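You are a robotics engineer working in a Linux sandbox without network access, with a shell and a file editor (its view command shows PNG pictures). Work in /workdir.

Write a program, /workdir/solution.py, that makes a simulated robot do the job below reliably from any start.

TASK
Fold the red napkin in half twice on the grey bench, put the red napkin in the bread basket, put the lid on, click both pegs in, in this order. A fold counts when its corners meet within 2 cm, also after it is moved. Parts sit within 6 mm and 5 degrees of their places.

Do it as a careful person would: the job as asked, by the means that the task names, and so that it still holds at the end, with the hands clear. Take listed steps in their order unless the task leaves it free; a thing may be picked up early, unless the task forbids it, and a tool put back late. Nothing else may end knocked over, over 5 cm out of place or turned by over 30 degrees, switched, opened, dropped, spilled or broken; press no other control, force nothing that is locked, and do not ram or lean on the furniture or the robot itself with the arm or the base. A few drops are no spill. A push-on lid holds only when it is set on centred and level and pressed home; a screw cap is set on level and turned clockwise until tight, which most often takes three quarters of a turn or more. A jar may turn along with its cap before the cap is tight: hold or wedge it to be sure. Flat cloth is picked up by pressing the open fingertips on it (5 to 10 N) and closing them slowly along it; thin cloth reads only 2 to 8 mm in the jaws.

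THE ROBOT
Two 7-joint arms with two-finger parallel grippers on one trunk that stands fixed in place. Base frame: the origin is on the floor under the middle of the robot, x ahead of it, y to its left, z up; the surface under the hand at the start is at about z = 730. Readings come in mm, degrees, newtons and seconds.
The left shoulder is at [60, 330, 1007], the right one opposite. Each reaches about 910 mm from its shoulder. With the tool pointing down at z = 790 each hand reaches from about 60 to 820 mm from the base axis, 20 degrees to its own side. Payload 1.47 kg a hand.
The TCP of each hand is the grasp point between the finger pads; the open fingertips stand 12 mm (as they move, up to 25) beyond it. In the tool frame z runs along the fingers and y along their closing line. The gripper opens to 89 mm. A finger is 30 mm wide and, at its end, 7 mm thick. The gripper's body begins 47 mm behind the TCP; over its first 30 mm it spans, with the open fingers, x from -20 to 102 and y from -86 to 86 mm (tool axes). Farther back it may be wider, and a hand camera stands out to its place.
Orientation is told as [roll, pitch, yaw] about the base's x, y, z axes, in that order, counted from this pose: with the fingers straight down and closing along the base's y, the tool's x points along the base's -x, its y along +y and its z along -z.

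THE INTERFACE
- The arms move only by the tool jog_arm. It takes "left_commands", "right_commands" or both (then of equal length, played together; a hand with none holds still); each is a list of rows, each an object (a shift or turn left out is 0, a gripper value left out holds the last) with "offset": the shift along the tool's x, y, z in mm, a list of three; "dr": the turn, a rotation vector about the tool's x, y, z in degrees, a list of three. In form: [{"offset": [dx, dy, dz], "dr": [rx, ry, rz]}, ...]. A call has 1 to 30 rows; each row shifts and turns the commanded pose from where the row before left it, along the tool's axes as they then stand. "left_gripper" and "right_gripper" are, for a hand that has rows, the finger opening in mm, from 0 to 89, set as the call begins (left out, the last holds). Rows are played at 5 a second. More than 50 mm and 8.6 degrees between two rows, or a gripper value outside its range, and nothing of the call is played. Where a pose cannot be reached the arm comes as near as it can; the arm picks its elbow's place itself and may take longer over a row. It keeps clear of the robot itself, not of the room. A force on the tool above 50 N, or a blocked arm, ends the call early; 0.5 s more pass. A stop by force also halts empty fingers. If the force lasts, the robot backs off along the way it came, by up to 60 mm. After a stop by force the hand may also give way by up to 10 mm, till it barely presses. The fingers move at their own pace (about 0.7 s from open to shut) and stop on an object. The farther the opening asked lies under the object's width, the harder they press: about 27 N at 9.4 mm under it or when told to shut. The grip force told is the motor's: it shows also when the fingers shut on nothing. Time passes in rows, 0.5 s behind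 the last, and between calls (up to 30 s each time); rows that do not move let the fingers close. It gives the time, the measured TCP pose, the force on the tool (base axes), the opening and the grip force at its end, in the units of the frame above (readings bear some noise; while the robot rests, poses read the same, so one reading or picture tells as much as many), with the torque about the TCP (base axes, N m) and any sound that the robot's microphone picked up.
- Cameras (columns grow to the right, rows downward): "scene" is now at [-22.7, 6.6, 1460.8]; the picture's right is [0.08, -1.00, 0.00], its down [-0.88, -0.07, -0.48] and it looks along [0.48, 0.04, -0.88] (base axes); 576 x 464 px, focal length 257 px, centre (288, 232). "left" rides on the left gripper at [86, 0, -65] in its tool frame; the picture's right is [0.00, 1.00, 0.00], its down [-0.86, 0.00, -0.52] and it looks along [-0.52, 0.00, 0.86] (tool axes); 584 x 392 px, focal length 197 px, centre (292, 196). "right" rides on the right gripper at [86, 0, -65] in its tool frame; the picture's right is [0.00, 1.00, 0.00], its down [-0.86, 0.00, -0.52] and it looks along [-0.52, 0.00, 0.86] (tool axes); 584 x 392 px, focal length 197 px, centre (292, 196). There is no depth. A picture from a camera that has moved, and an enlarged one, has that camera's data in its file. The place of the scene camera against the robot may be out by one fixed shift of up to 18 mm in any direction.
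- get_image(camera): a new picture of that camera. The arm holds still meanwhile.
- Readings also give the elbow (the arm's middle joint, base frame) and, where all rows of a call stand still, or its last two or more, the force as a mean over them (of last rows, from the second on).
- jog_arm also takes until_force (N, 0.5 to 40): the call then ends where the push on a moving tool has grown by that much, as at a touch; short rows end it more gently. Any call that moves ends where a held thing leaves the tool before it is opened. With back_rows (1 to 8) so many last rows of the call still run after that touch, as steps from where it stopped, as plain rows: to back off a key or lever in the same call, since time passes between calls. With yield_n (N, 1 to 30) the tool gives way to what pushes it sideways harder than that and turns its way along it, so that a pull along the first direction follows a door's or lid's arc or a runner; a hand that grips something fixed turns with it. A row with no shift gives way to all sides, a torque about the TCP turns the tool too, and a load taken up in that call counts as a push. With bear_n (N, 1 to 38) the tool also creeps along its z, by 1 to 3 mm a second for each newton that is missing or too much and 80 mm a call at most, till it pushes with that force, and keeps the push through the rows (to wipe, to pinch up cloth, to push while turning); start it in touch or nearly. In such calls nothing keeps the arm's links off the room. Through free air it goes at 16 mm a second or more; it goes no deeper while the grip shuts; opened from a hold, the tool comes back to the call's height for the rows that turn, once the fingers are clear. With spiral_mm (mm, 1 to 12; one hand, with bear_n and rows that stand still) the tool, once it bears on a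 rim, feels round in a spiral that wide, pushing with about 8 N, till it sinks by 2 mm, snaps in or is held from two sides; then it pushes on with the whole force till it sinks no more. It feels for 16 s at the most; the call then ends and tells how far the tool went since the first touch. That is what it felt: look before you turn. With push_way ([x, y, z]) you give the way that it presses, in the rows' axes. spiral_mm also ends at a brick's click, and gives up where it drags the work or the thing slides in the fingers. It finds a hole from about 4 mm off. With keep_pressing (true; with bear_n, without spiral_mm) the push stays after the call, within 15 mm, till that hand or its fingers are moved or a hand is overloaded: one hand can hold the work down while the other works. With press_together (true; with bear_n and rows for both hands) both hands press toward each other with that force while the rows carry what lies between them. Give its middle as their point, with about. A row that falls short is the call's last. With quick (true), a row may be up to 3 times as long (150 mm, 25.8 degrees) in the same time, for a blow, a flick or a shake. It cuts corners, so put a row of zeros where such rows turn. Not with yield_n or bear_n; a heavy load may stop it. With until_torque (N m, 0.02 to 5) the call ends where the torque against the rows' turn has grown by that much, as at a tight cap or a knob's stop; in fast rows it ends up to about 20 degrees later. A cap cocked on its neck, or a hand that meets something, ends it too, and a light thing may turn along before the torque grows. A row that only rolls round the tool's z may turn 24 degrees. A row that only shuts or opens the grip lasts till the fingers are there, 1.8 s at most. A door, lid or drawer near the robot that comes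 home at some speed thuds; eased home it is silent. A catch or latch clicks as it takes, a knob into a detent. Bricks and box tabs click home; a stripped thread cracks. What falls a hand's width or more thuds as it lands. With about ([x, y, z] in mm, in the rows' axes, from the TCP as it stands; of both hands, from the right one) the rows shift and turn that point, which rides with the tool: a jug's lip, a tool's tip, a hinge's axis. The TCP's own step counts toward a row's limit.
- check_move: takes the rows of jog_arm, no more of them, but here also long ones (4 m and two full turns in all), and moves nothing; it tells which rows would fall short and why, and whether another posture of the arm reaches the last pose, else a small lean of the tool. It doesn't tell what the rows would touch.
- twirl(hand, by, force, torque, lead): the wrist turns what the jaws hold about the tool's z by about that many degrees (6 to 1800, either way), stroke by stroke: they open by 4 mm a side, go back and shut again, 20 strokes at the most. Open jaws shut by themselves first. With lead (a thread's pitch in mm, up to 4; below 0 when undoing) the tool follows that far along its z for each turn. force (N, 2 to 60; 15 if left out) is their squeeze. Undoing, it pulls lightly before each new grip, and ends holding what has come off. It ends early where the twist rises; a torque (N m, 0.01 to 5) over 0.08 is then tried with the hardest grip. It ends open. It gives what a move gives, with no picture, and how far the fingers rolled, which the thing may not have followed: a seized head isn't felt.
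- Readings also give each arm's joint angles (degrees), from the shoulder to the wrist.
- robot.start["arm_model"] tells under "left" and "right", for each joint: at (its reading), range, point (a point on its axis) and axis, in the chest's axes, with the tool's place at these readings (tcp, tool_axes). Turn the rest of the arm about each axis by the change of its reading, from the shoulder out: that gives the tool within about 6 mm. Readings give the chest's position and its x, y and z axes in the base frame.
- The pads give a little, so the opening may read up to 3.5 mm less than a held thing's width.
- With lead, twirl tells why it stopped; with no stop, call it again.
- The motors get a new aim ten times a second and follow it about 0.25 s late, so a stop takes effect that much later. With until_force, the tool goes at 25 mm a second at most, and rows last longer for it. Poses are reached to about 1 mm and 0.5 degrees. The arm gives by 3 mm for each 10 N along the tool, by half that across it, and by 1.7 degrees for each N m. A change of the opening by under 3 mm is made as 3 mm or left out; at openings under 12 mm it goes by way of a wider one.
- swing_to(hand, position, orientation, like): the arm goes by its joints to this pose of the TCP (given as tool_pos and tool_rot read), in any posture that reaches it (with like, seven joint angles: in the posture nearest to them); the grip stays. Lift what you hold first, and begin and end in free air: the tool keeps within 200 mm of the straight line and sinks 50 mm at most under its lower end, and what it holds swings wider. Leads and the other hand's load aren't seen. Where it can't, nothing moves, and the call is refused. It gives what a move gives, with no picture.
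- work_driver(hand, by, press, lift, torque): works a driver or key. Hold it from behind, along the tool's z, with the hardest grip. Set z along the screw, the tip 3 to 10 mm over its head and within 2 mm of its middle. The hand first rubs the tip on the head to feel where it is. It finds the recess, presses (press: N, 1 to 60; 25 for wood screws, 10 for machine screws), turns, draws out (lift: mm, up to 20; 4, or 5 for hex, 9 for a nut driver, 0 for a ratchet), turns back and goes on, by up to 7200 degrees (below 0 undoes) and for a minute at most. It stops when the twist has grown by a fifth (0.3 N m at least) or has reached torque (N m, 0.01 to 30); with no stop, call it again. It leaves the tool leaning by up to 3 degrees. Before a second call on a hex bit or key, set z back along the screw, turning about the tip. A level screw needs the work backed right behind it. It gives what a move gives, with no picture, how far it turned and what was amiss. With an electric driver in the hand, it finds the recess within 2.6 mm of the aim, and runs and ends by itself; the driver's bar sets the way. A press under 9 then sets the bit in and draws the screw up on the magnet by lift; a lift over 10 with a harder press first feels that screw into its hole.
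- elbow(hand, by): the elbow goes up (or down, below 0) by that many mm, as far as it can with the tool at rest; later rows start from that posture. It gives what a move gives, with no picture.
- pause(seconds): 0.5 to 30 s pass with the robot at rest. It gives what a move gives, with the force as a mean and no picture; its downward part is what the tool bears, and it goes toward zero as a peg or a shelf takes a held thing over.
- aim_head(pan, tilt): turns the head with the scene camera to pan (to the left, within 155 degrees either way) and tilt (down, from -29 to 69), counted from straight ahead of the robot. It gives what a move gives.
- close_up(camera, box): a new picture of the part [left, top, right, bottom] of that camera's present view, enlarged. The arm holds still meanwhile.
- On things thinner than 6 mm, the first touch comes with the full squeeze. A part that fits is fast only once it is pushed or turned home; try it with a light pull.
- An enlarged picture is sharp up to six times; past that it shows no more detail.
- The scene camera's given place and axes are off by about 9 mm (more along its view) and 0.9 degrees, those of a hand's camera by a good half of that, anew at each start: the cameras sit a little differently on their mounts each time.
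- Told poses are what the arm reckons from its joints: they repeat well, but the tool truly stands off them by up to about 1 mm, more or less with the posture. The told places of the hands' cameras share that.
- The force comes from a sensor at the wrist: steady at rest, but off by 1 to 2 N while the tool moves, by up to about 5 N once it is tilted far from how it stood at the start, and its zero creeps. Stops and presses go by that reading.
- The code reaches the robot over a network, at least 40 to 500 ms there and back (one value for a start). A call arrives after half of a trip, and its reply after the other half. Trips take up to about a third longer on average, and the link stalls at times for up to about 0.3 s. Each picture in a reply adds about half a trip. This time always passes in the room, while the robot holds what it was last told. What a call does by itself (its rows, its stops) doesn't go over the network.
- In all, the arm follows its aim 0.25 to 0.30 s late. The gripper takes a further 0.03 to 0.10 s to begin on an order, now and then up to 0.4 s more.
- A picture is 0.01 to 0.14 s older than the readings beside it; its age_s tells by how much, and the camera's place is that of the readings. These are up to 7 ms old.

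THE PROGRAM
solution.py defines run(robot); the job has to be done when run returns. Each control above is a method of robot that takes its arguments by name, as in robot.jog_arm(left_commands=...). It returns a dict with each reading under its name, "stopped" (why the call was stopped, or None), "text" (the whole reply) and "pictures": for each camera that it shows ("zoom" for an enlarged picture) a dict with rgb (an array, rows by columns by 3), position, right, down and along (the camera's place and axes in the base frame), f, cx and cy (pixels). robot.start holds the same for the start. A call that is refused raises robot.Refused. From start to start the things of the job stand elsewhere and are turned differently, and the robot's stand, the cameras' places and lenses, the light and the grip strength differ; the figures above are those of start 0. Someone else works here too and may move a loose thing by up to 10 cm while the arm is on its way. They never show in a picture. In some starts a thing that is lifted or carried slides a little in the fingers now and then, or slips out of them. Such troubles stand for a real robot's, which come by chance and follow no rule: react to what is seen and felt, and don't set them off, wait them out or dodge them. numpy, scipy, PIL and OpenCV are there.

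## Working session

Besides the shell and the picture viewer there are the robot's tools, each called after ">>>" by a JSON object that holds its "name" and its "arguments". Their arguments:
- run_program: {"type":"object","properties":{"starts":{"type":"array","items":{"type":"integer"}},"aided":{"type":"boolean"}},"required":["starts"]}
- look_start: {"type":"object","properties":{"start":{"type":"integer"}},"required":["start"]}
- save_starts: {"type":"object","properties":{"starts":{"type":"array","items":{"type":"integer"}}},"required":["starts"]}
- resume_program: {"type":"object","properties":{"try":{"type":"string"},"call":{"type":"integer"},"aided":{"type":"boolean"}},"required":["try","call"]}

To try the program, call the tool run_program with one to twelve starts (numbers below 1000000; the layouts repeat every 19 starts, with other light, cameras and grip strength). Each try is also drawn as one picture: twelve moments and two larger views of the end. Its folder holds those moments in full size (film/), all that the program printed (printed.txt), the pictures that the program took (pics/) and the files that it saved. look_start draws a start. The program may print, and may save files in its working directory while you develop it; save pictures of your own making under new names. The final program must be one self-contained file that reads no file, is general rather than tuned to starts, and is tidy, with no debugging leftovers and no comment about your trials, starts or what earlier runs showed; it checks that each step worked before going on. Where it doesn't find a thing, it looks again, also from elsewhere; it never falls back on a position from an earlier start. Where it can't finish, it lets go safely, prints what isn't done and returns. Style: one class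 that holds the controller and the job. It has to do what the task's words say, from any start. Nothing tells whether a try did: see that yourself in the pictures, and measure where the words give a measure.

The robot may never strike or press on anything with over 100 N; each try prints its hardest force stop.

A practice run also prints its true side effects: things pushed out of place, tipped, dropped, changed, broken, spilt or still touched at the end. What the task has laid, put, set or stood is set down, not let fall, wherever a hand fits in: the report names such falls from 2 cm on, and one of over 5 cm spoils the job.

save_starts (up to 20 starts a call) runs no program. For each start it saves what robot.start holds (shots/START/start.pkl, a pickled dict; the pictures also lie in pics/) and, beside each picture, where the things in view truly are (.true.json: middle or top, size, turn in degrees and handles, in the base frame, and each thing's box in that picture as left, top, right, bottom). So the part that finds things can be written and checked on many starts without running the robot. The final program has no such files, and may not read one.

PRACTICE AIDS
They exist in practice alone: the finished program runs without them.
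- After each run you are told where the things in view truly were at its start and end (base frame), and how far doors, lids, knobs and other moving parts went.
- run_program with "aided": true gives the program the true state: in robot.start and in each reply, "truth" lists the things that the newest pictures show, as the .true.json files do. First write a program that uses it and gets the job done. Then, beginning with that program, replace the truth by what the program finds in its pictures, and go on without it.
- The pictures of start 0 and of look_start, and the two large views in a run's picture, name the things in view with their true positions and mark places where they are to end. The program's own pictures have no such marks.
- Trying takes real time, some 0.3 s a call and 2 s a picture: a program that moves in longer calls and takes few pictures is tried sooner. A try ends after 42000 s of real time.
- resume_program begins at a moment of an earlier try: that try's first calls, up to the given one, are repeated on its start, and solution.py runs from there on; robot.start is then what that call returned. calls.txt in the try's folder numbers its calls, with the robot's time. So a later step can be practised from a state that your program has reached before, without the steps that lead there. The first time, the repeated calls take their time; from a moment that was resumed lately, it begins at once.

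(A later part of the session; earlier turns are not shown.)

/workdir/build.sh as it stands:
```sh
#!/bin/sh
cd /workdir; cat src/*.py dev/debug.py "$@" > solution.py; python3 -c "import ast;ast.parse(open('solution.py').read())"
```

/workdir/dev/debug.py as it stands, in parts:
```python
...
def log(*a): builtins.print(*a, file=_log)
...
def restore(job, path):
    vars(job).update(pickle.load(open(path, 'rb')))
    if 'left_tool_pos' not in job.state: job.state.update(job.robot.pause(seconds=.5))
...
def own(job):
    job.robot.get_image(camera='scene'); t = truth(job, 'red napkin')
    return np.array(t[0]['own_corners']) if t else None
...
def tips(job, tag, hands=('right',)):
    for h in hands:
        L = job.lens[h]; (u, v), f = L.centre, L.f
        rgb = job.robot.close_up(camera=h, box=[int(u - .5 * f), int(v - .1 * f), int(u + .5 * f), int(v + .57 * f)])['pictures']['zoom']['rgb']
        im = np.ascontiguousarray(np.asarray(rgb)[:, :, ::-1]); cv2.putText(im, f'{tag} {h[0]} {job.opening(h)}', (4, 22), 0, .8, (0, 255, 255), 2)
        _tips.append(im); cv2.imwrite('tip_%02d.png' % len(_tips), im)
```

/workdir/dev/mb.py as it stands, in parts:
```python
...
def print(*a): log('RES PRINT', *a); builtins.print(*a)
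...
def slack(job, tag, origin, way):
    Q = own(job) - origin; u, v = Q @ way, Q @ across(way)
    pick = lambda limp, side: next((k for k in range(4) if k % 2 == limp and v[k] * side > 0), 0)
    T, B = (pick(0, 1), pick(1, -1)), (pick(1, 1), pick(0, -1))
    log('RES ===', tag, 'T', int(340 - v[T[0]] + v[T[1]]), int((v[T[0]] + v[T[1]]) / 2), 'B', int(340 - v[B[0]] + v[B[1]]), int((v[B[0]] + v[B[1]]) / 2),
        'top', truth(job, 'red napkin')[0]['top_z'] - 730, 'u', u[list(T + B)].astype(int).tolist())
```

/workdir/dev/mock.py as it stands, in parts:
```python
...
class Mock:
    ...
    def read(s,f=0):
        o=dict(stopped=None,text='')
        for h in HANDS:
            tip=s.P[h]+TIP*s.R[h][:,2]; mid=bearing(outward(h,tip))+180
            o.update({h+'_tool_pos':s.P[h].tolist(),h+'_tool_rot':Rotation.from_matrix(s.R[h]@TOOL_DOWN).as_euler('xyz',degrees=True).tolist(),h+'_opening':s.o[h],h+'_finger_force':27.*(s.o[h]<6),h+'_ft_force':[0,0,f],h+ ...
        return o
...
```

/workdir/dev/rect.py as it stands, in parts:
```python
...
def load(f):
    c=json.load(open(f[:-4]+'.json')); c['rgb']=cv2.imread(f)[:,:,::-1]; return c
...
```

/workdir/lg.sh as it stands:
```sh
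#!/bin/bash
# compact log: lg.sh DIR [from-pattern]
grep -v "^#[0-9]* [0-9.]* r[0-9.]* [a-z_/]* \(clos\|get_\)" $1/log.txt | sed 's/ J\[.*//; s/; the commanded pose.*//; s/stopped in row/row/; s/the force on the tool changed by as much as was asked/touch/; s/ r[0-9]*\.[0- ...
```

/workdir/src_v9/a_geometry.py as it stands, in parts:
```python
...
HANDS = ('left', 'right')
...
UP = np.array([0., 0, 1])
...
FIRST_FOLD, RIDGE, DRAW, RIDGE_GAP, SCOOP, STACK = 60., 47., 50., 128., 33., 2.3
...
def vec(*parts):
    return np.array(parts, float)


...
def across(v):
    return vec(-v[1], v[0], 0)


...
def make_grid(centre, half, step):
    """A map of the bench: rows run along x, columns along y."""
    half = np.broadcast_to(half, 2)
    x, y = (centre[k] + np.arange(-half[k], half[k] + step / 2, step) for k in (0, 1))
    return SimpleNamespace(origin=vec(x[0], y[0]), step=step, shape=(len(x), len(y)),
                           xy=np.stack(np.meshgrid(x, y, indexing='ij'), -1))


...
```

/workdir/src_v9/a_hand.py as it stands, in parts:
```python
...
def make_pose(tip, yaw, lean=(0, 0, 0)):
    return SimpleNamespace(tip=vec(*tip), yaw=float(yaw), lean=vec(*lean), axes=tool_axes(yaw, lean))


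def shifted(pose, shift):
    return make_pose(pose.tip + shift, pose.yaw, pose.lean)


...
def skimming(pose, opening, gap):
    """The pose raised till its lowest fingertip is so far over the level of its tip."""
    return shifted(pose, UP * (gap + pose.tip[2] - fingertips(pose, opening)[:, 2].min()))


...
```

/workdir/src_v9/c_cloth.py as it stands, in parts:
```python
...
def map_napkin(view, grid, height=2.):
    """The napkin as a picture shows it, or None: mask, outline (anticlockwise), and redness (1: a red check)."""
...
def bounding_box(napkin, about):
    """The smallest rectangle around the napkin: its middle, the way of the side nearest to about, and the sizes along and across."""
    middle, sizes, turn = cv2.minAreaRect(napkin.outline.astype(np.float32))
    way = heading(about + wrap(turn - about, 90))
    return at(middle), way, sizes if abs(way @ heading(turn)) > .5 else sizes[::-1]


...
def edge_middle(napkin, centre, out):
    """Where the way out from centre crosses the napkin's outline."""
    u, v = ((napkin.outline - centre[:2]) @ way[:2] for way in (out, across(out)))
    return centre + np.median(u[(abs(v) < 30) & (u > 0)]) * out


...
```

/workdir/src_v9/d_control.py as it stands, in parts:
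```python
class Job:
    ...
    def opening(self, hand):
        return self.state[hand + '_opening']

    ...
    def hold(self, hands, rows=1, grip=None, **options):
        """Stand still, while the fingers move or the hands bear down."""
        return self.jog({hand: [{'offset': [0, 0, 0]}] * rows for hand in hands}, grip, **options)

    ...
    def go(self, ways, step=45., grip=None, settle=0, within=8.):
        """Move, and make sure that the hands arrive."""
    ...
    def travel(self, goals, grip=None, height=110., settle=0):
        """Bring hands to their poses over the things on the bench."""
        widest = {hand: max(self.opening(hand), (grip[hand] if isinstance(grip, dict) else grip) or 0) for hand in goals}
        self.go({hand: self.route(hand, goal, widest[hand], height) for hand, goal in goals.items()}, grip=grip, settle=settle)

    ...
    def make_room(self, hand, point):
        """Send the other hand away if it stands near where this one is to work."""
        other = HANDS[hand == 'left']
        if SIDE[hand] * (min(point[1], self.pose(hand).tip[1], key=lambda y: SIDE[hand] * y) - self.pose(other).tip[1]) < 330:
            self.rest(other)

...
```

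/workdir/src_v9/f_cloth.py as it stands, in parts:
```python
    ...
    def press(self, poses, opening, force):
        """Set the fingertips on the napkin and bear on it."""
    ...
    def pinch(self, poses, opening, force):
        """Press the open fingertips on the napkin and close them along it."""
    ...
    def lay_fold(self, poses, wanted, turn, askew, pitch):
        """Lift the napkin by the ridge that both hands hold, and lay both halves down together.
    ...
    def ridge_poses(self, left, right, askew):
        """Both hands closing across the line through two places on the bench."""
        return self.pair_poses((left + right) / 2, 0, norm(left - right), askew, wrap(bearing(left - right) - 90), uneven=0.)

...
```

```bash
cd /workdir; grep -H "MARK half" runs/118_start7[1234]/log.txt; for s in 72 73; do ./lg.sh runs/118_start$s 200 | sed -n '/MARK half/,/RES === ridge/p' | head -60; done
```

```text
runs/118_start71/log.txt:MARK half108 call 108 t 241.7
runs/118_start72/log.txt:MARK half125 call 125 t 288.9
runs/118_start73/log.txt:MARK half110 call 110 t 236.0
runs/118_start74/log.txt:MARK half117 call 117 t 248.5
runs/118_start74/log.txt:MARK half157 call 157 t 316.3
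MARK half125 call 125 t 288.9
RES === half true 5 seen 5
RES === draw 22 lift 15
#126 293.8 fold_again/make_room/rest/travel left=14 l [ 399. 439. 1010.1] y-90 F[-0.2, 0.5, 0.1] o44.1/0
RES === flat T -4 -1 B -7 -4 top 17.0 u [153, 150, 151, 147]
#128 298.1 pinch_fold/pinch/press/travel right=13 rightG=47.0 r [502.7 -76.3 757.3] y60 l[ 7. 13.] F[-0.3, 0.3, -0.5] o46.7/0
#129 299.9 fold_again/pinch_fold/pinch/press right=4 until_force=12 r [504. -77.3 733.5] y60 l[ 7. 12.] F[0.0, 0.2, -0.4] o46.7/0
#130 301.0 pinch_fold/pinch/press/hold right=2 bear_n=12 r [507.4 -75.4 731.7] y60 l[ 7. 12.] F[-3.1, -2.5, 13.1][-0.09, 0.21, 0.0] o48.1/2
#131 306.6 fold_again/pinch_fold/pinch/hold right=1 rightG=0.0 bear_n=12 r [507.5 -73.7 733.6] y60 l[ 8. 12.] F[-2.1, 0.9, 12.1][-0.05, 0.06, -0.03] o4.1/10
#132 308.3 advance_napkin/fold_again/pinch_fold/pinch right=1 r [504.9 -74.5 738.2] y60 l[ 7. 12.] F[0.1, 0.4, -0.7] o4.1/10
RES op [4.1]
#133 309.5 advance_napkin/fold_again right=2 r [504.5 -76.1 745.4] y60 l[3. 5.] F[-0.3, 0.7, -0.4] o3.5/10
#134 313.8 advance_napkin/fold_again/travel left=13 leftG=56.0 l [569.3 35.3 782.3] y-120 l[ -7. -12.] F[-0.1, 0.5, 0.1] o56.0/0
RES === d0 T 8 0 B 3 -2 top 30.0 u [138, 135, 139, 133]
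#136 315.5 advance_napkin/fold_again right=4 left=4 l [556.6 15.1 784.5] y-120 l[ -7. -12.] F[0.0, 0.8, 0.1] o56.0/0 r [492.5 -95.8 744.9] y60 l[3. 5.] F[-0.3, 0.4, 0.1] o3.5/9
RES === d22 T 31 0 B 25 -2 top 30.0 u [131, 127, 131, 126]
#139 317.9 advance_napkin/fold_again left=6 leftG=56.0 l [556.9 14.7 741.1] y-120 l[ -7. -12.] F[-0.1, 0.6, 0.2] o56.0/0
#141 320.4 advance_napkin/fold_again/hold left=1 leftG=0.0 l [557.2 14.4 741. ] y-120 l[ -7. -12.] F[-0.4, 0.4, 2.5] o12.8/28
RES === ridge 3.5 12.8
MARK half110 call 110 t 236.0
RES === half true 11 seen 7
RES === draw 34 lift 15
#111 240.0 fold_again/make_room/rest/travel left=14 l [ 399.6 439.9 1008.3] y-90 F[-0.2, 0.1, 0.3] o43.7/0
RES === flat T 0 0 B -2 -4 top 18.0 u [155, 153, 150, 144]
#113 243.4 pinch_fold/pinch/press/travel right=13 rightG=47.0 r [482. -52.9 756.1] y61 l[ 7. 12.] F[-0.1, -0.1, -0.5] o47.1/0
#114 245.0 fold_again/pinch_fold/pinch/press right=4 until_force=12 r [484. -52.7 733.3] y61 l[ 7. 13.] F[0.1, -0.3, -0.3] o47.1/0
#115 246.0 pinch_fold/pinch/press/hold right=2 bear_n=12 r [487.5 -49.9 732.2] y61 l[ 7. 13.] F[-1.9, -2.0, 13.3][-0.08, 0.19, 0.01] o48.0/2
#116 251.6 fold_again/pinch_fold/pinch/hold right=1 rightG=0.0 bear_n=12 r [487.9 -48.1 734.1] y61 l[ 7. 13.] F[-1.1, 0.4, 12.2][-0.08, 0.08, -0.02] o4.0/10
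#117 252.5 advance_napkin/fold_again/pinch_fold/pinch right=1 r [485.2 -51. 738.1] y61 l[ 7. 12.] F[0.3, -0.1, -0.2] o3.7/9
RES op [3.7]
#118 253.3 advance_napkin/fold_again right=1 r [483.9 -52.9 744.9] y61 l[3. 6.] F[-0.1, -0.5, -0.7] o3.7/9
#119 257.8 advance_napkin/fold_again/travel left=12 leftG=56.0 l [548.4 60.6 785.1] y-119 l[ -7. -12.] F[-0.6, 0.3, 0.3] o55.5/0
RES === d0 T 10 1 B 8 -3 top 30.0 u [139, 136, 136, 132]
#121 260.1 advance_napkin/fold_again right=4 left=4 l [534.2 39.2 782.7] y-119 l[ -7. -12.] F[-0.3, -0.2, -0.1] o55.5/0 r [472.9 -71.6 744.9] y60 l[3. 5.] F[0.3, 0.3, -0.3] o3.7/9
RES === d22 T 35 1 B 32 -3 top 31.0 u [132, 130, 129, 126]
#124 261.7 advance_napkin/fold_again right=3 left=3 l [529.6 29.4 784.1] y-119 l[ -7. -12.] F[-0.2, 0.0, -0.2] o55.5/0 r [467.3 -82. 745.2] y61 l[3. 6.] F[0.2, 0.1, -0.3] o3.7/9
RES === d34 T 46 1 B 43 -3 top 35.0 u [124, 124, 122, 120]
#127 263.8 advance_napkin/fold_again left=6 leftG=56.0 l [529.8 29.7 741.6] y-119 l[ -7. -12.] F[-0.5, 0.3, -0.1] o55.5/0
#129 265.2 advance_napkin/fold_again/hold left=1 leftG=0.0 l [530.2 29.7 741.8] y-119 l[ -7. -12.] F[-0.4, 0.1, 0.1] o12.4/28
RES === ridge 3.7 12.4
```

```bash
cd /workdir; cat > dev/m5.py <<'E'
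import json
def main(job):
    global JOB
    JOB = job
    q = json.load(open('/workdir/dev/queue.json')); V = q.pop(0); json.dump(q, open('/workdir/dev/queue.json', 'w'))
    log('RES === V', json.dumps(V)); builtins.print(V)
    d, call = V['dir'], V['call']
    restore(job, f'/workdir/runs/{d}/state_half{call}.pkl')
    e = [e for e in pickle.load(open(f'/workdir/runs/{d}/looks.pkl', 'rb')) if e['tag'] == 'half' and e['call'] == call][0]
    e['view'].rgb = cv2.imdecode(e['view'].rgb, 1)[:, :, ::-1].copy()
    napkin = map_napkin(e['view'], make_grid(e['truth']['centre'], (290, 250), 1.2))
    g = V.get; self = job
    centre, way, _ = bounding_box(napkin, FIRST_FOLD); ac = across(way)
    fold, askew = edge_middle(napkin, centre, -way) + g('inset', 17) * way, dict.fromkeys(HANDS, 0)
    poses = self.ridge_poses(fold + (RIDGE_GAP + 17 - g('inset', 17)) * way, fold, askew)
    self.make_room('right', fold)
    right = shifted(poses['right'], g('bias', 0) * ac); right = make_pose(right.tip, right.yaw + g('yaw0', 0), right.lean + g('roll0', 0) * ac)
    if g('pre'):
        self.press({'right': right, 'left': poses['left']}, {'right': g('open', 47), 'left': g('pre')}, 10) if 0 else None
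    self.pinch({'right': right}, g('open', 47), g('force', 12))
    eased = make_pose(poses['right'].tip + UP * g('lift', 5) + g('bias', 0) * ac, poses['right'].yaw + g('yaw', 0), poses['right'].lean + g('roll', 0) * ac)
    draw = -g('draw', 22) * way + g('side', 0) * ac
    self.go({'right': [eased, shifted(eased, draw)]}, step=10.)
    poses = {hand: shifted(pose, -g('draw', 22) * way) for hand, pose in poses.items()}
    self.travel({'left': skimming(poses['left'], 0, 40)}, grip=56, height=90.)
    self.go({'left': skimming(poses['left'], 0, g('h', 7.5))}, step=12., settle=2); slack(self, 'drawn', fold, way); tips(self, 'open', ['left'])
    self.hold(['left'], 1, grip=0); tips(self, 'ridge', ['left']); log('RES === ridge', self.opening('right'), self.opening('left')); slack(self, 'shut', fold, way)
    if g('lay'):
        self.taken.update(poses); self.lay_fold(poses, self.zone + vec(85, 0, 0), 0, askew, 40); log('RES === quarter true', int(spatial.distance.pdist(own(self)).max()))
    builtins.print(''.join(l[8:] for l in open('log.txt') if l.startswith('RES ===')))
E
python3 - <<'E'
import json
b={'dir':'118_start73','call':110}
json.dump([dict(b,**v) for v in [{}, {'bias':-3},{'bias':3},{'open':40},{'open':54},{'yaw':-10},{'side':8}]],open('/workdir/dev/queue.json','w'))
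E
./build.sh dev/mb.py dev/m5.py
```

```text
(no output)
```

>>> {"name": "resume_program", "arguments": {"try": "118_start73", "call": 110, "aided": true}}

```text
start 73: the program ran to its end; ended at 258 s after 14 calls; force stops 0; side effects: bread napkin is still touched; picture: runs/119_start73/film.png
truly, at the start (base frame, mm): red napkin middle [526.0, -12.0, 750.0], its own corners [[620.0, 35.0, 731.0], [551.0, -68.0, 731.0], [546.0, -139.0, 735.0], [436.0, 107.0, 731.0]], 30% lying open; grey bench top [575.0, -10.0, 730.0], turned -90.0 degrees; bread basket top [500.0, -342.0, 734.0], turned 170.0 degrees; bread basket middle [500.0, -342.0, 757.0], turned 170.0 degrees; woven basket lid middle [471.0, 366.0, 757.0], turned -93.0 degrees; red lid peg middle [775.0, 201.0, 740.0], turned -22.0 degrees; red lid peg middle [703.0, -76.0, 740.0], turned -146.0 degrees
truly, at the end (base frame, mm): red napkin middle [512.0, -9.0, 733.0], its own corners [[683.0, -17.0, 731.0], [436.0, 135.0, 731.0], [436.0, 140.0, 731.0], [679.0, -11.0, 735.0]], 46% lying open; grey bench top [575.0, -10.0, 730.0], turned -90.0 degrees; bread basket top [500.0, -342.0, 734.0], turned 170.0 degrees; bread basket middle [500.0, -342.0, 757.0], turned 170.0 degrees; woven basket lid middle [471.0, 366.0, 757.0], turned -93.0 degrees; red lid peg middle [717.0, 258.0, 741.0], turned 138.0 degrees
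truly, parts that move: second left window handle turns from 0 (shut) to 90 (open) degrees: 0 at the start, 0 to 0 on the way, 0 at the end; second right window handle turns from 0 (shut) to 90 (open) degrees: 0 at the start, 0 to 0 on the way, 0 at the end
{'dir': '118_start73', 'call': 110}
V {"dir": "118_start73", "call": 110}
drawn T 35 2 B 32 -2 top 30.0 u [131, 132, 129, 128]
ridge 2.8 13.3
shut T 54 -6 B 50 -11 top 27.0 u [144, 131, 140, 128]
```

```bash
cd /workdir; cat dev/queue.json; ls runs | tail -3
```

```text
[{"dir": "118_start73", "call": 110, "bias": -3}, {"dir": "118_start73", "call": 110, "bias": 3}, {"dir": "118_start73", "call": 110, "open": 40}, {"dir": "118_start73", "call": 110, "open": 54}, {"dir": "118_start73", "call": 110, "yaw": -10}, {"dir": "118_start73", "call": 110, "side": 8}]118_start78
118_start79
119_start73
```

>>> {"name": "resume_program", "arguments": {"try": "118_start73", "call": 110, "aided": true}}

```text
start 73: the program ran to its end; ended at 261 s after 14 calls; force stops 0; side effects: bread napkin is still touched; picture: runs/120_start73/film.png
truly, at the start (base frame, mm): red napkin middle [526.0, -12.0, 750.0], its own corners [[620.0, 35.0, 731.0], [551.0, -68.0, 731.0], [546.0, -139.0, 735.0], [436.0, 107.0, 731.0]], 30% lying open; grey bench top [575.0, -10.0, 730.0], turned -90.0 degrees; bread basket top [500.0, -342.0, 734.0], turned 170.0 degrees; bread basket middle [500.0, -342.0, 757.0], turned 170.0 degrees; woven basket lid middle [471.0, 366.0, 757.0], turned -93.0 degrees; red lid peg middle [775.0, 201.0, 740.0], turned -22.0 degrees; red lid peg middle [703.0, -76.0, 740.0], turned -146.0 degrees
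truly, at the end (base frame, mm): red napkin middle [509.0, -9.0, 732.0], its own corners [[684.0, -13.0, 731.0], [415.0, 133.0, 732.0], [414.0, 137.0, 732.0], [682.0, -10.0, 733.0]], 47% lying open; grey bench top [575.0, -10.0, 730.0], turned -90.0 degrees; bread basket top [500.0, -342.0, 734.0], turned 170.0 degrees; bread basket middle [500.0, -342.0, 757.0], turned 170.0 degrees; woven basket lid middle [471.0, 366.0, 757.0], turned -93.0 degrees; red lid peg middle [717.0, 258.0, 741.0], turned 138.0 degrees; red lid peg middle [761.0, -266.0, 741.0], turned -110.0 degrees
{'dir': '118_start73', 'call': 110, 'bias': -3}
V {"dir": "118_start73", "call": 110, "bias": -3}
drawn T 31 0 B 28 -4 top 24.0 u [130, 131, 128, 129]
ridge 4.0 3.7
shut T 34 0 B 33 -2 top 24.0 u [131, 134, 128, 132]
```

>>> {"name": "resume_program", "arguments": {"try": "118_start73", "call": 110, "aided": true}}

```text
start 73: the program ran to its end; ended at 261 s after 14 calls; force stops 0; side effects: bread napkin is still touched; picture: runs/121_start73/film.png
truly, at the start (base frame, mm): red napkin middle [526.0, -12.0, 750.0], its own corners [[620.0, 35.0, 731.0], [551.0, -68.0, 731.0], [546.0, -139.0, 735.0], [436.0, 107.0, 731.0]], 30% lying open; grey bench top [575.0, -10.0, 730.0], turned -90.0 degrees; bread basket top [500.0, -342.0, 734.0], turned 170.0 degrees; bread basket middle [500.0, -342.0, 757.0], turned 170.0 degrees; woven basket lid middle [471.0, 366.0, 757.0], turned -93.0 degrees; red lid peg middle [775.0, 201.0, 740.0], turned -22.0 degrees; red lid peg middle [703.0, -76.0, 740.0], turned -146.0 degrees
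truly, at the end (base frame, mm): red napkin middle [512.0, -7.0, 733.0], its own corners [[683.0, -19.0, 731.0], [438.0, 140.0, 732.0], [437.0, 144.0, 731.0], [680.0, -12.0, 735.0]], 46% lying open; grey bench top [575.0, -10.0, 730.0], turned -90.0 degrees; bread basket top [500.0, -342.0, 734.0], turned 170.0 degrees; bread basket middle [500.0, -342.0, 757.0], turned 170.0 degrees; woven basket lid middle [471.0, 366.0, 757.0], turned -93.0 degrees; red lid peg middle [717.0, 258.0, 741.0], turned 138.0 degrees; red lid peg middle [761.0, -266.0, 741.0], turned -110.0 degrees
{'dir': '118_start73', 'call': 110, 'bias': 3}
V {"dir": "118_start73", "call": 110, "bias": 3}
drawn T 31 2 B 29 -2 top 28.0 u [135, 131, 132, 126]
ridge 3.7 13.6
shut T 51 -7 B 48 -11 top 27.0 u [148, 131, 145, 126]
```

>>> {"name": "resume_program", "arguments": {"try": "118_start73", "call": 110, "aided": true}}

```text
start 73: the program ran to its end; ended at 260 s after 14 calls; force stops 0; side effects: bread napkin is still touched; picture: runs/122_start73/film.png
truly, at the start (base frame, mm): red napkin middle [526.0, -12.0, 750.0], its own corners [[620.0, 35.0, 731.0], [551.0, -68.0, 731.0], [546.0, -139.0, 735.0], [436.0, 107.0, 731.0]], 30% lying open; grey bench top [575.0, -10.0, 730.0], turned -90.0 degrees; bread basket top [500.0, -342.0, 734.0], turned 170.0 degrees; bread basket middle [500.0, -342.0, 757.0], turned 170.0 degrees; woven basket lid middle [471.0, 366.0, 757.0], turned -93.0 degrees; red lid peg middle [775.0, 201.0, 740.0], turned -22.0 degrees; red lid peg middle [703.0, -76.0, 740.0], turned -146.0 degrees
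truly, at the end (base frame, mm): red napkin middle [512.0, -9.0, 733.0], its own corners [[685.0, -17.0, 731.0], [434.0, 136.0, 731.0], [433.0, 140.0, 731.0], [679.0, -8.0, 734.0]], 46% lying open; grey bench top [575.0, -10.0, 730.0], turned -90.0 degrees; bread basket top [500.0, -342.0, 734.0], turned 170.0 degrees; bread basket middle [500.0, -342.0, 757.0], turned 170.0 degrees; woven basket lid middle [471.0, 366.0, 757.0], turned -93.0 degrees; red lid peg middle [717.0, 258.0, 741.0], turned 138.0 degrees; red lid peg middle [761.0, -266.0, 741.0], turned -110.0 degrees
{'dir': '118_start73', 'call': 110, 'open': 40}
V {"dir": "118_start73", "call": 110, "open": 40}
drawn T 36 0 B 33 -4 top 33.0 u [132, 133, 130, 129]
ridge 2.5 10.8
shut T 53 -4 B 46 -11 top 31.0 u [143, 134, 140, 129]
```

>>> {"name": "resume_program", "arguments": {"try": "118_start73", "call": 110, "aided": true}}

```text
start 73: the program ran to its end; ended at 262 s after 14 calls; force stops 0; side effects: bread napkin is still touched; picture: runs/123_start73/film.png
truly, at the start (base frame, mm): red napkin middle [526.0, -12.0, 750.0], its own corners [[620.0, 35.0, 731.0], [551.0, -68.0, 731.0], [546.0, -139.0, 735.0], [436.0, 107.0, 731.0]], 30% lying open; grey bench top [575.0, -10.0, 730.0], turned -90.0 degrees; bread basket top [500.0, -342.0, 734.0], turned 170.0 degrees; bread basket middle [500.0, -342.0, 757.0], turned 170.0 degrees; woven basket lid middle [471.0, 366.0, 757.0], turned -93.0 degrees; red lid peg middle [775.0, 201.0, 740.0], turned -22.0 degrees; red lid peg middle [703.0, -76.0, 740.0], turned -146.0 degrees
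truly, at the end (base frame, mm): red napkin middle [512.0, -8.0, 733.0], its own corners [[683.0, -14.0, 731.0], [422.0, 135.0, 734.0], [445.0, 138.0, 731.0], [678.0, -7.0, 734.0]], 46% lying open; grey bench top [575.0, -10.0, 730.0], turned -90.0 degrees; bread basket top [500.0, -342.0, 734.0], turned 170.0 degrees; bread basket middle [500.0, -342.0, 757.0], turned 170.0 degrees; woven basket lid middle [471.0, 366.0, 757.0], turned -93.0 degrees; red lid peg middle [717.0, 258.0, 741.0], turned 138.0 degrees; red lid peg middle [761.0, -266.0, 741.0], turned -110.0 degrees
{'dir': '118_start73', 'call': 110, 'open': 54}
V {"dir": "118_start73", "call": 110, "open": 54}
drawn T 34 0 B 30 -4 top 32.0 u [132, 131, 131, 127]
ridge 3.1 3.1
shut T 65 -9 B 39 -4 top 29.0 u [147, 134, 133, 131]
```

>>> {"name": "resume_program", "arguments": {"try": "118_start73", "call": 110, "aided": true}}

```text
start 73: the program ran to its end; ended at 258 s after 14 calls; force stops 0; side effects: bread napkin is still touched; picture: runs/124_start73/film.png
truly, at the start (base frame, mm): red napkin middle [526.0, -12.0, 750.0], its own corners [[620.0, 35.0, 731.0], [551.0, -68.0, 731.0], [546.0, -139.0, 735.0], [436.0, 107.0, 731.0]], 30% lying open; grey bench top [575.0, -10.0, 730.0], turned -90.0 degrees; bread basket top [500.0, -342.0, 734.0], turned 170.0 degrees; bread basket middle [500.0, -342.0, 757.0], turned 170.0 degrees; woven basket lid middle [471.0, 366.0, 757.0], turned -93.0 degrees; red lid peg middle [775.0, 201.0, 740.0], turned -22.0 degrees; red lid peg middle [703.0, -76.0, 740.0], turned -146.0 degrees
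truly, at the end (base frame, mm): red napkin middle [509.0, -10.0, 732.0], its own corners [[682.0, -18.0, 731.0], [420.0, 134.0, 732.0], [419.0, 138.0, 732.0], [680.0, -15.0, 733.0]], 46% lying open; grey bench top [575.0, -10.0, 730.0], turned -90.0 degrees; bread basket top [500.0, -342.0, 734.0], turned 170.0 degrees; bread basket middle [500.0, -342.0, 757.0], turned 170.0 degrees; woven basket lid middle [471.0, 366.0, 757.0], turned -93.0 degrees; red lid peg middle [717.0, 258.0, 741.0], turned 138.0 degrees; red lid peg middle [761.0, -266.0, 741.0], turned -110.0 degrees
{'dir': '118_start73', 'call': 110, 'yaw': -10}
V {"dir": "118_start73", "call": 110, "yaw": -10}
drawn T 32 -3 B 29 -8 top 27.0 u [134, 125, 131, 122]
ridge 3.1 3.1
shut T 37 -1 B 37 -4 top 26.0 u [134, 128, 131, 127]
```

>>> {"name": "resume_program", "arguments": {"try": "118_start73", "call": 110, "aided": true}}

```text
start 73: the program ran to its end; ended at 258 s after 14 calls; force stops 0; side effects: bread napkin is still touched; picture: runs/125_start73/film.png
truly, at the start (base frame, mm): red napkin middle [526.0, -12.0, 750.0], its own corners [[620.0, 35.0, 731.0], [551.0, -68.0, 731.0], [546.0, -139.0, 735.0], [436.0, 107.0, 731.0]], 30% lying open; grey bench top [575.0, -10.0, 730.0], turned -90.0 degrees; bread basket top [500.0, -342.0, 734.0], turned 170.0 degrees; bread basket middle [500.0, -342.0, 757.0], turned 170.0 degrees; woven basket lid middle [471.0, 366.0, 757.0], turned -93.0 degrees; red lid peg middle [775.0, 201.0, 740.0], turned -22.0 degrees; red lid peg middle [703.0, -76.0, 740.0], turned -146.0 degrees
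truly, at the end (base frame, mm): red napkin middle [504.0, -6.0, 732.0], its own corners [[678.0, -20.0, 731.0], [420.0, 139.0, 732.0], [423.0, 144.0, 733.0], [674.0, -14.0, 735.0]], 46% lying open; grey bench top [575.0, -10.0, 730.0], turned -90.0 degrees; bread basket top [500.0, -342.0, 734.0], turned 170.0 degrees; bread basket middle [500.0, -342.0, 757.0], turned 170.0 degrees; woven basket lid middle [471.0, 366.0, 757.0], turned -93.0 degrees; red lid peg middle [717.0, 258.0, 741.0], turned 138.0 degrees; red lid peg middle [761.0, -266.0, 741.0], turned -110.0 degrees
{'dir': '118_start73', 'call': 110, 'side': 8}
V {"dir": "118_start73", "call": 110, "side": 8}
drawn T 35 5 B 31 0 top 33.0 u [135, 127, 133, 123]
ridge 2.8 3.1
shut T 43 1 B 37 -2 top 27.0 u [141, 126, 135, 123]
```

```bash
cd /workdir; cat dev/queue.json; ls runs | tail -3; cat > dev/tips4.py <<'E'
import sys,glob,cv2,numpy as np,json
which,cols,s=[int(k) for k in sys.argv[1].split(',')],int(sys.argv[2]),float(sys.argv[3]); ims=[]
for r in range(int(sys.argv[4]),int(sys.argv[5])+1):
    for d in sorted(glob.glob('/workdir/runs/%d_*'%r)):
        V=[l for l in open(d+'/log.txt') if l.startswith('RES === V')]; V=json.loads(V[0][10:]) if V else {}
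        t=d.split('start')[-1]+' '+' '.join(f'{k}{v}' for k,v in V.items() if k not in('dir','call'))
        for k in which:
            im=cv2.imread(d+'/tip_%02d.png'%k)
            if im is None: continue
            cv2.putText(im,t,(4,380),0,.8,(0,255,255),2); ims.append(cv2.resize(im,(int(584*s),int(392*s)),interpolation=cv2.INTER_AREA))
ims+=[np.zeros_like(ims[0])]*(-len(ims)%cols)
cv2.imwrite('/workdir/view/m.png',np.vstack([np.hstack(ims[k:k+cols]) for k in range(0,len(ims),cols)]))
E
python3 dev/tips4.py 1,2 4 .7 119 125
```

```text
[]123_start73
124_start73
125_start73
```

View /workdir/view/m.png

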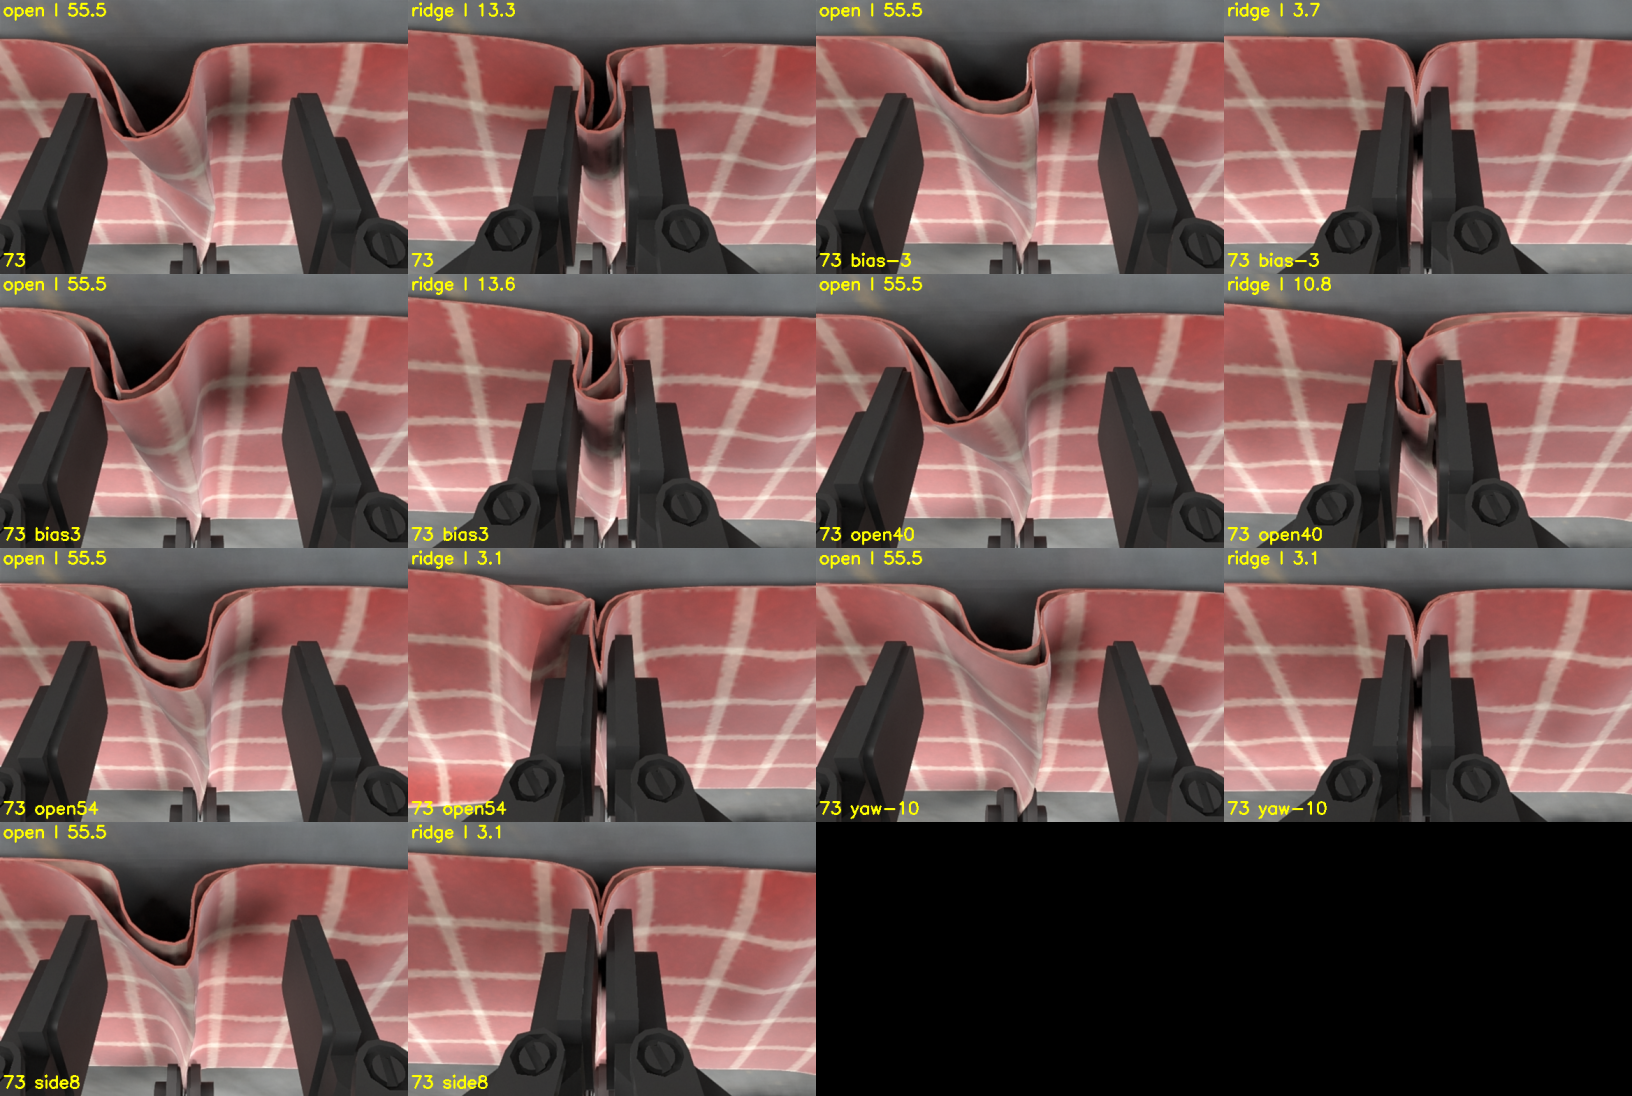

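```bash
cd /workdir; cat > dev/t38.py <<'E'
import glob,re
for d in sorted(glob.glob('runs/11[2678]_start*')):
    lines=[l for l in open(d+'/log.txt').read().split('\n') if l.startswith('RES')]
    out=[];last=None
    for k,l in enumerate(lines):
        if l.startswith('RES op'):
            v=eval(l[7:])
            if len(v)==2: last=v
            else: out.append(str(v[0]))
        if l.startswith('RES === half'): out.append('| f1 %s'%(last,))
        if l.startswith('RES === ridge'): out.append('R'+l[13:])
        if l.startswith('RES === quarter'): out.append('Q'+l.split()[4])
    if out: print(d[5:].replace('_start','_'),' '.join(out))
E
python3 dev/t38.py; ./lg.sh runs/118_start74 180 | sed -n '/MARK half117/,/TOP/p'
```

```text
112_40 | f1 [2.2, 2.2] 3.0 R 3.0 3.0 | f1 [2.2, 2.2]
112_41 | f1 [2.3, 2.3] 3.3 R 3.3 3.3 Q27 2.3 | f1 [2.0, 2.3] 2.0 3.6 R 3.6 0.0 | f1 [2.0, 2.3]
112_43 | f1 [2.3, 2.3] 3.7 R 3.7 3.9 Q10 Q26
112_44 | f1 [2.4, 2.4] 2.7 R 2.7 3.2 Q14
112_45 | f1 [2.5, 2.5] 2.9 R 2.9 3.6 Q16
112_47 | f1 [2.0, 2.3] 2.7 R 2.7 3.5 Q60 | f1 [2.3, 2.0] 2.7 R 2.7 3.9 Q12 6.6
112_48 | f1 [2.0, 2.5] 3.1 R 3.1 2.8 | f1 [2.0, 2.5]
112_49 | f1 [2.1, 2.1] 3.6 R 3.6 3.9 Q9
112_50 | f1 [2.5, 2.5] 4.0 R 4.0 4.0 Q12
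112_51 | f1 [2.0, 2.4] 2.7 R 2.7 3.1 Q17 | f1 [2.4, 2.4] 2.7 R 2.7 4.1 Q13 2.0
116_54 | f1 [2.3, 2.3] 2.9 R 2.9 4.0 Q10 Q11 Q12 2.0 | f1 [2.3, 2.3] 2.9 R 2.9 2.0 | f1 [2.3, 2.3]
116_55 | f1 [1.9, 2.6] 3.5 R 3.5 2.9 Q38 | f1 [2.6, 2.6] 3.5 R 3.5 3.5 Q16
116_56 | f1 [2.4, 2.4] 3.2 R 3.2 3.2 Q14 Q13 Q19
116_58 | f1 [2.5, 2.5] 2.9 R 2.9 12.3 | f1 [2.5, 2.5]
116_60 | f1 [2.5, 2.1] 3.6 R 3.6 3.6 Q16
116_61 | f1 [2.0, 2.3] 3.9 R 3.9 3.5 Q35 Q30 Q31 Q31
116_62 | f1 [2.3, 2.0] 4.3 R 4.3 4.0 Q25
116_63 | f1 [2.5, 2.5] 2.8 R 2.8 3.7 Q13 Q14
116_64 | f1 [2.5, 2.5]
116_65 | f1 [2.5, 2.1] 3.2 R 3.2 2.1 Q121 | f1 [2.5, 2.5]
116_66 | f1 [2.4, 2.4] | f1 [2.4, 2.4]
117_39 | f1 [2.3, 2.3] 3.5 R 3.5 2.3 R 3.5 2.3 | f1 [2.3, 2.3]
117_40 | f1 [2.2, 2.2] 3.0 R 3.0 3.0 Q24
117_41 | f1 [2.3, 2.3] | f1 [2.3, 2.3] 3.6 R 3.6 2.3 R 3.6 2.6 Q21 Q15 Q20 Q17 Q18 Q16 Q18 Q16 Q17 Q18 Q21
117_43 | f1 [2.3, 2.1] 3.7 R 3.7 2.8 Q10 Q10 2.1
117_44 | f1 [2.4, 2.4] | f1 [2.4, 2.4] 4.1 R 4.1 11.6 R 4.1 11.9 | f1 [2.4, 2.4]
117_45 | f1 [2.2, 2.5] 2.5 2.5 2.9 R 2.9 3.2 Q67
117_47 | f1 [2.3, 2.0] 3.1 R 3.1 10.9 R 3.1 2.3 | f1 [2.3, 2.0] | f1 [2.0, 2.3] 3.1 R 3.1 12.5 R 3.1 10.1 | f1 [2.0, 2.3]
117_48 | f1 [2.5, 2.5] 3.6 R 3.6 3.6 Q7 Q8 Q8 Q8 Q8 Q9
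117_51 | f1 [2.4, 2.4] 3.1 R 3.1 12.2 R 3.1 3.1 Q51
118_67 | f1 [2.4, 2.4] 3.2 R 3.2 2.8 Q32
118_69 | f1 [2.1, 2.3] 2.7 R 2.7 2.7 Q17
118_70 | f1 [2.0, 2.4] 4.0 R 4.0 3.3 Q30
118_71 | f1 [1.9, 1.9] 4.1 R 4.1 4.1 Q61
118_72 | f1 [2.0, 2.3] 4.1 R 3.5 12.8 Q122
118_73 | f1 [2.5, 2.5] 3.7 R 3.7 12.4 Q67
118_74 | f1 [2.4, 2.4] 2.4 2.4 2.4 | f1 [2.4, 2.4]
118_75 | f1 [2.4, 2.4] 2.9 R 2.9 2.9 Q14
118_78 | f1 [2.4, 2.4] 3.5 R 3.5 2.9 Q20
118_79 | f1 [2.4, 2.4] 2.1 3.3 R 3.3 12.0 Q129
MARK half117 call 117 t 248.5
RES === half true 7 seen 7
RES === draw 46 lift 15
#118 252.3 fold_again/make_room/rest/travel left=14 l [ 402.1 440.9 1011.6] y-90 F[0.0, -0.1, -0.3] o43.5/0
RES === flat T -6 0 B -4 -5 top 12.0 u [152, 150, 151, 148]
#120 256.3 pinch_fold/pinch/press/travel right=13 rightG=47.0 r [399.2 -56.4 754.1] y59 l[ 7. 12.] F[0.0, -0.1, -0.2] o47.2/0
#121 257.9 fold_again/pinch_fold/pinch/press right=4 until_force=12 r [397.4 -54.7 733.7] y59 l[ 7. 12.] F[0.2, -0.5, -0.3] o47.2/0
#122 259.5 pinch_fold/pinch/press/hold right=2 bear_n=12 r [400.6 -51.8 732.3] y59 l[ 7. 12.] F[-2.4, -0.2, 13.0][0.04, 0.24, 0.0] o46.8/2
#123 261.8 fold_again/pinch_fold/pinch/hold right=1 rightG=0.0 bear_n=12 r [400.3 -50.3 734.3] y59 l[ 8. 13.] F[-5.2, -2.4, 21.0][-0.06, 0.18, 0.0] o3.2/28
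#124 262.6 advance_napkin/fold_again/pinch_fold/pinch right=1 r [397.9 -53.7 739.4] y59 l[ 7. 12.] F[0.2, -0.3, 0.0] o2.4/28
RES op [2.4]
#125 264.0 advance_napkin/fold_again/pinch_fold/unpinch right=4 until_force=6 r [398.7 -52.6 734.8] y59 l[ 7. 12.] F[-0.1, -0.7, 1.5] o2.4/29 > row 4 (right hand): touch
#126 265.0 fold_again/pinch_fold/unpinch/hold right=2 bear_n=10 r [399.3 -52.3 734.1] y59 l[ 7. 12.] F[-1.4, -1.2, 7.2][0.02, 0.09, 0.02] o2.4/28
#127 266.7 fold_again/pinch_fold/unpinch/hold right=4 rightG=47.0 bear_n=10 r [400. -52.1 731.9] y59 l[ 7. 12.] F[-1.5, -2.1, 9.2][-0.06, 0.05, -0.01] o47.6/2
#128 268.7 pinch_fold/pinch/press/travel right=6 rightG=47.0 r [394.8 -57.1 751.3] y59 l[ 7. 12.] F[0.1, -0.3, -0.3] o46.8/0
#129 270.8 fold_again/pinch_fold/pinch/press right=3 until_force=12 r [395.4 -55.3 733.6] y59 l[ 7. 12.] F[0.1, -0.7, -0.4] o46.8/0
#130 271.7 pinch_fold/pinch/press/hold right=2 bear_n=12 r [398. -52.9 732.5] y59 l[ 7. 12.] F[-1.8, -3.2, 11.9][-0.04, 0.22, 0.03] o47.6/2
#131 273.5 fold_again/pinch_fold/pinch/hold right=1 rightG=0.0 bear_n=12 r [397.8 -51.2 734.8] y59 l[ 8. 12.] F[-2.1, 1.8, 10.2][0.08, 0.17, 0.0] o8.0/25
#132 274.3 advance_napkin/fold_again/pinch_fold/pinch right=1 r [396.2 -54.3 739.7] y59 l[ 7. 12.] F[0.1, -0.2, -0.3] o2.4/9
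RES op [2.4]
#133 275.7 advance_napkin/fold_again/pinch_fold/unpinch right=4 until_force=6 r [396.6 -54.1 735.5] y59 l[ 7. 12.] F[0.1, -0.3, 0.6] o2.4/9 > row 4 (right hand): touch
#134 276.7 fold_again/pinch_fold/unpinch/hold right=2 bear_n=10 r [398.1 -52.5 734.5] y59 l[ 8. 12.] F[-2.4, -1.3, 8.7][-0.03, -0.02, -0.01] o2.4/9
#135 279.0 fold_again/pinch_fold/unpinch/hold right=4 rightG=47.0 bear_n=10 r [399.8 -51.3 732.1] y59 l[ 8. 12.] F[-0.7, -0.3, 8.5][0.04, 0.15, 0.0] o47.2/1
#136 281.0 pinch_fold/pinch/press/travel right=6 rightG=47.0 r [396.1 -53.8 751.7] y60 l[ 7. 12.] F[0.2, 0.0, -0.1] o46.8/0
#137 282.4 fold_again/pinch_fold/pinch/press right=4 until_force=12 r [399.1 -52. 733.6] y60 l[ 7. 12.] F[0.1, 0.0, -0.4] o46.8/0
#138 283.4 pinch_fold/pinch/press/hold right=2 bear_n=12 r [401.4 -50.1 732.7] y59 l[ 7. 12.] F[-2.7, -3.8, 14.5][-0.08, 0.14, 0.02] o47.6/2
#139 288.9 fold_again/pinch_fold/pinch/hold right=1 rightG=0.0 bear_n=12 r [401.4 -49.5 734.3] y59 l[ 8. 13.] F[0.2, 1.8, 6.5][0.07, -0.01, -0.03] o2.4/11
#140 289.7 advance_napkin/fold_again/pinch_fold/pinch right=1 r [399.6 -51.2 739.6] y59 l[ 7. 13.] F[0.2, -0.4, -0.2] o2.4/11
RES op [2.4]
#141 291.0 advance_napkin/fold_again/pinch_fold/unpinch right=4 until_force=6 r [399.8 -51. 734.6] y59 l[ 7. 13.] F[0.0, -0.2, 0.1] o2.4/12 > row 4 (right hand): touch
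#142 292.0 fold_again/pinch_fold/unpinch/hold right=2 bear_n=10 r [401.1 -49.6 733.9] y59 l[ 8. 13.] F[-1.5, -1.7, 9.2][-0.09, 0.09, -0.01] o2.4/11
#143 294.2 fold_again/pinch_fold/unpinch/hold right=4 rightG=47.0 bear_n=10 r [402. -49. 732.7] y59 l[ 7. 12.] F[0.5, -1.5, 8.1][-0.06, 0.02, 0.01] o45.2/2
RES PRINT Trying again: only one layer of the napkin was caught
#144 296.3 recover/put_back/hold left=1 right=1 leftG=61.5 rightG=63.2 l [ 401.5 441.6 1011.8] y-90 F[-0.2, -0.1, -0.4] o61.6/0 r [401.8 -49.4 733. ] y59 l[ 7. 12.] F[0.1, -0.3, -0
#145 297.5 recover/put_back left=3 right=3 l [ 401.4 441.3 1071.2] y-90 F[0.2, 0.0, -0.5] o61.6/0 r [399.4 -49.9 788.5] y59 l[ 7. 12.] F[0.3, -0.4, -0.3] o62.9/0
#146 300.9 recover/rest/travel left=13 right=13 l [ 400.9 440.1 1010.6] y-90 F[-0.2, 0.1, -0.4] o61.6/0 r [ 401. -441.6 1008.6] y90 F[0.0, 0.0, -0.1] o62.9/0
#147 302.8 recover/survey/travel left=7 right=7 l [ 389. 490.6 1130.3] y-90 F[0.3, 0.0, -0.3] o61.6/0 r [ 390.1 -449.9 1130.4] y90 F[-0.1, -0.2, -0.3] o62.9/0
#150 306.4 recover/survey/travel left=14 l [ 390.7 78.9 1130.5] y-90 F[-0.1, 0.6, -0.3] o61.6/0
#152 308.9 note_weaves/locate/look/travel right=8 r [ 360.7 -340.4 1046.5] y90 l[ 0. -13.] F[-0.2, -0.2, -0.2] o62.9/0
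#154 312.0 note_weaves/locate/look/travel left=12 l [ 367. 388.4 1019.2] y-90 l[-0. 13.] F[0.1, 0.9, -0.1] o61.6/0
#156 316.3 advance_napkin/view_napkin/travel left=15 right=15 l [ 423.5 -70.6 1102.7] y-90 l[ 1. 13.] F[0.4, 0.7, -0.5] o61.6/0 r [ 401. -440.5 1010. ] y90 F[0.1, -0.2, -0.3] o62.9
RES f1 call 157 t 316 sides 332 6 343 4 diag 339 336 open 0.47 top 17.0
RES half call 157 t 316 sides 332 6 343 4 diag 339 336 open 0.47 top 17.0
MARK half157 call 157 t 316.3
RES === half true 6 seen 99
RES TOP
```

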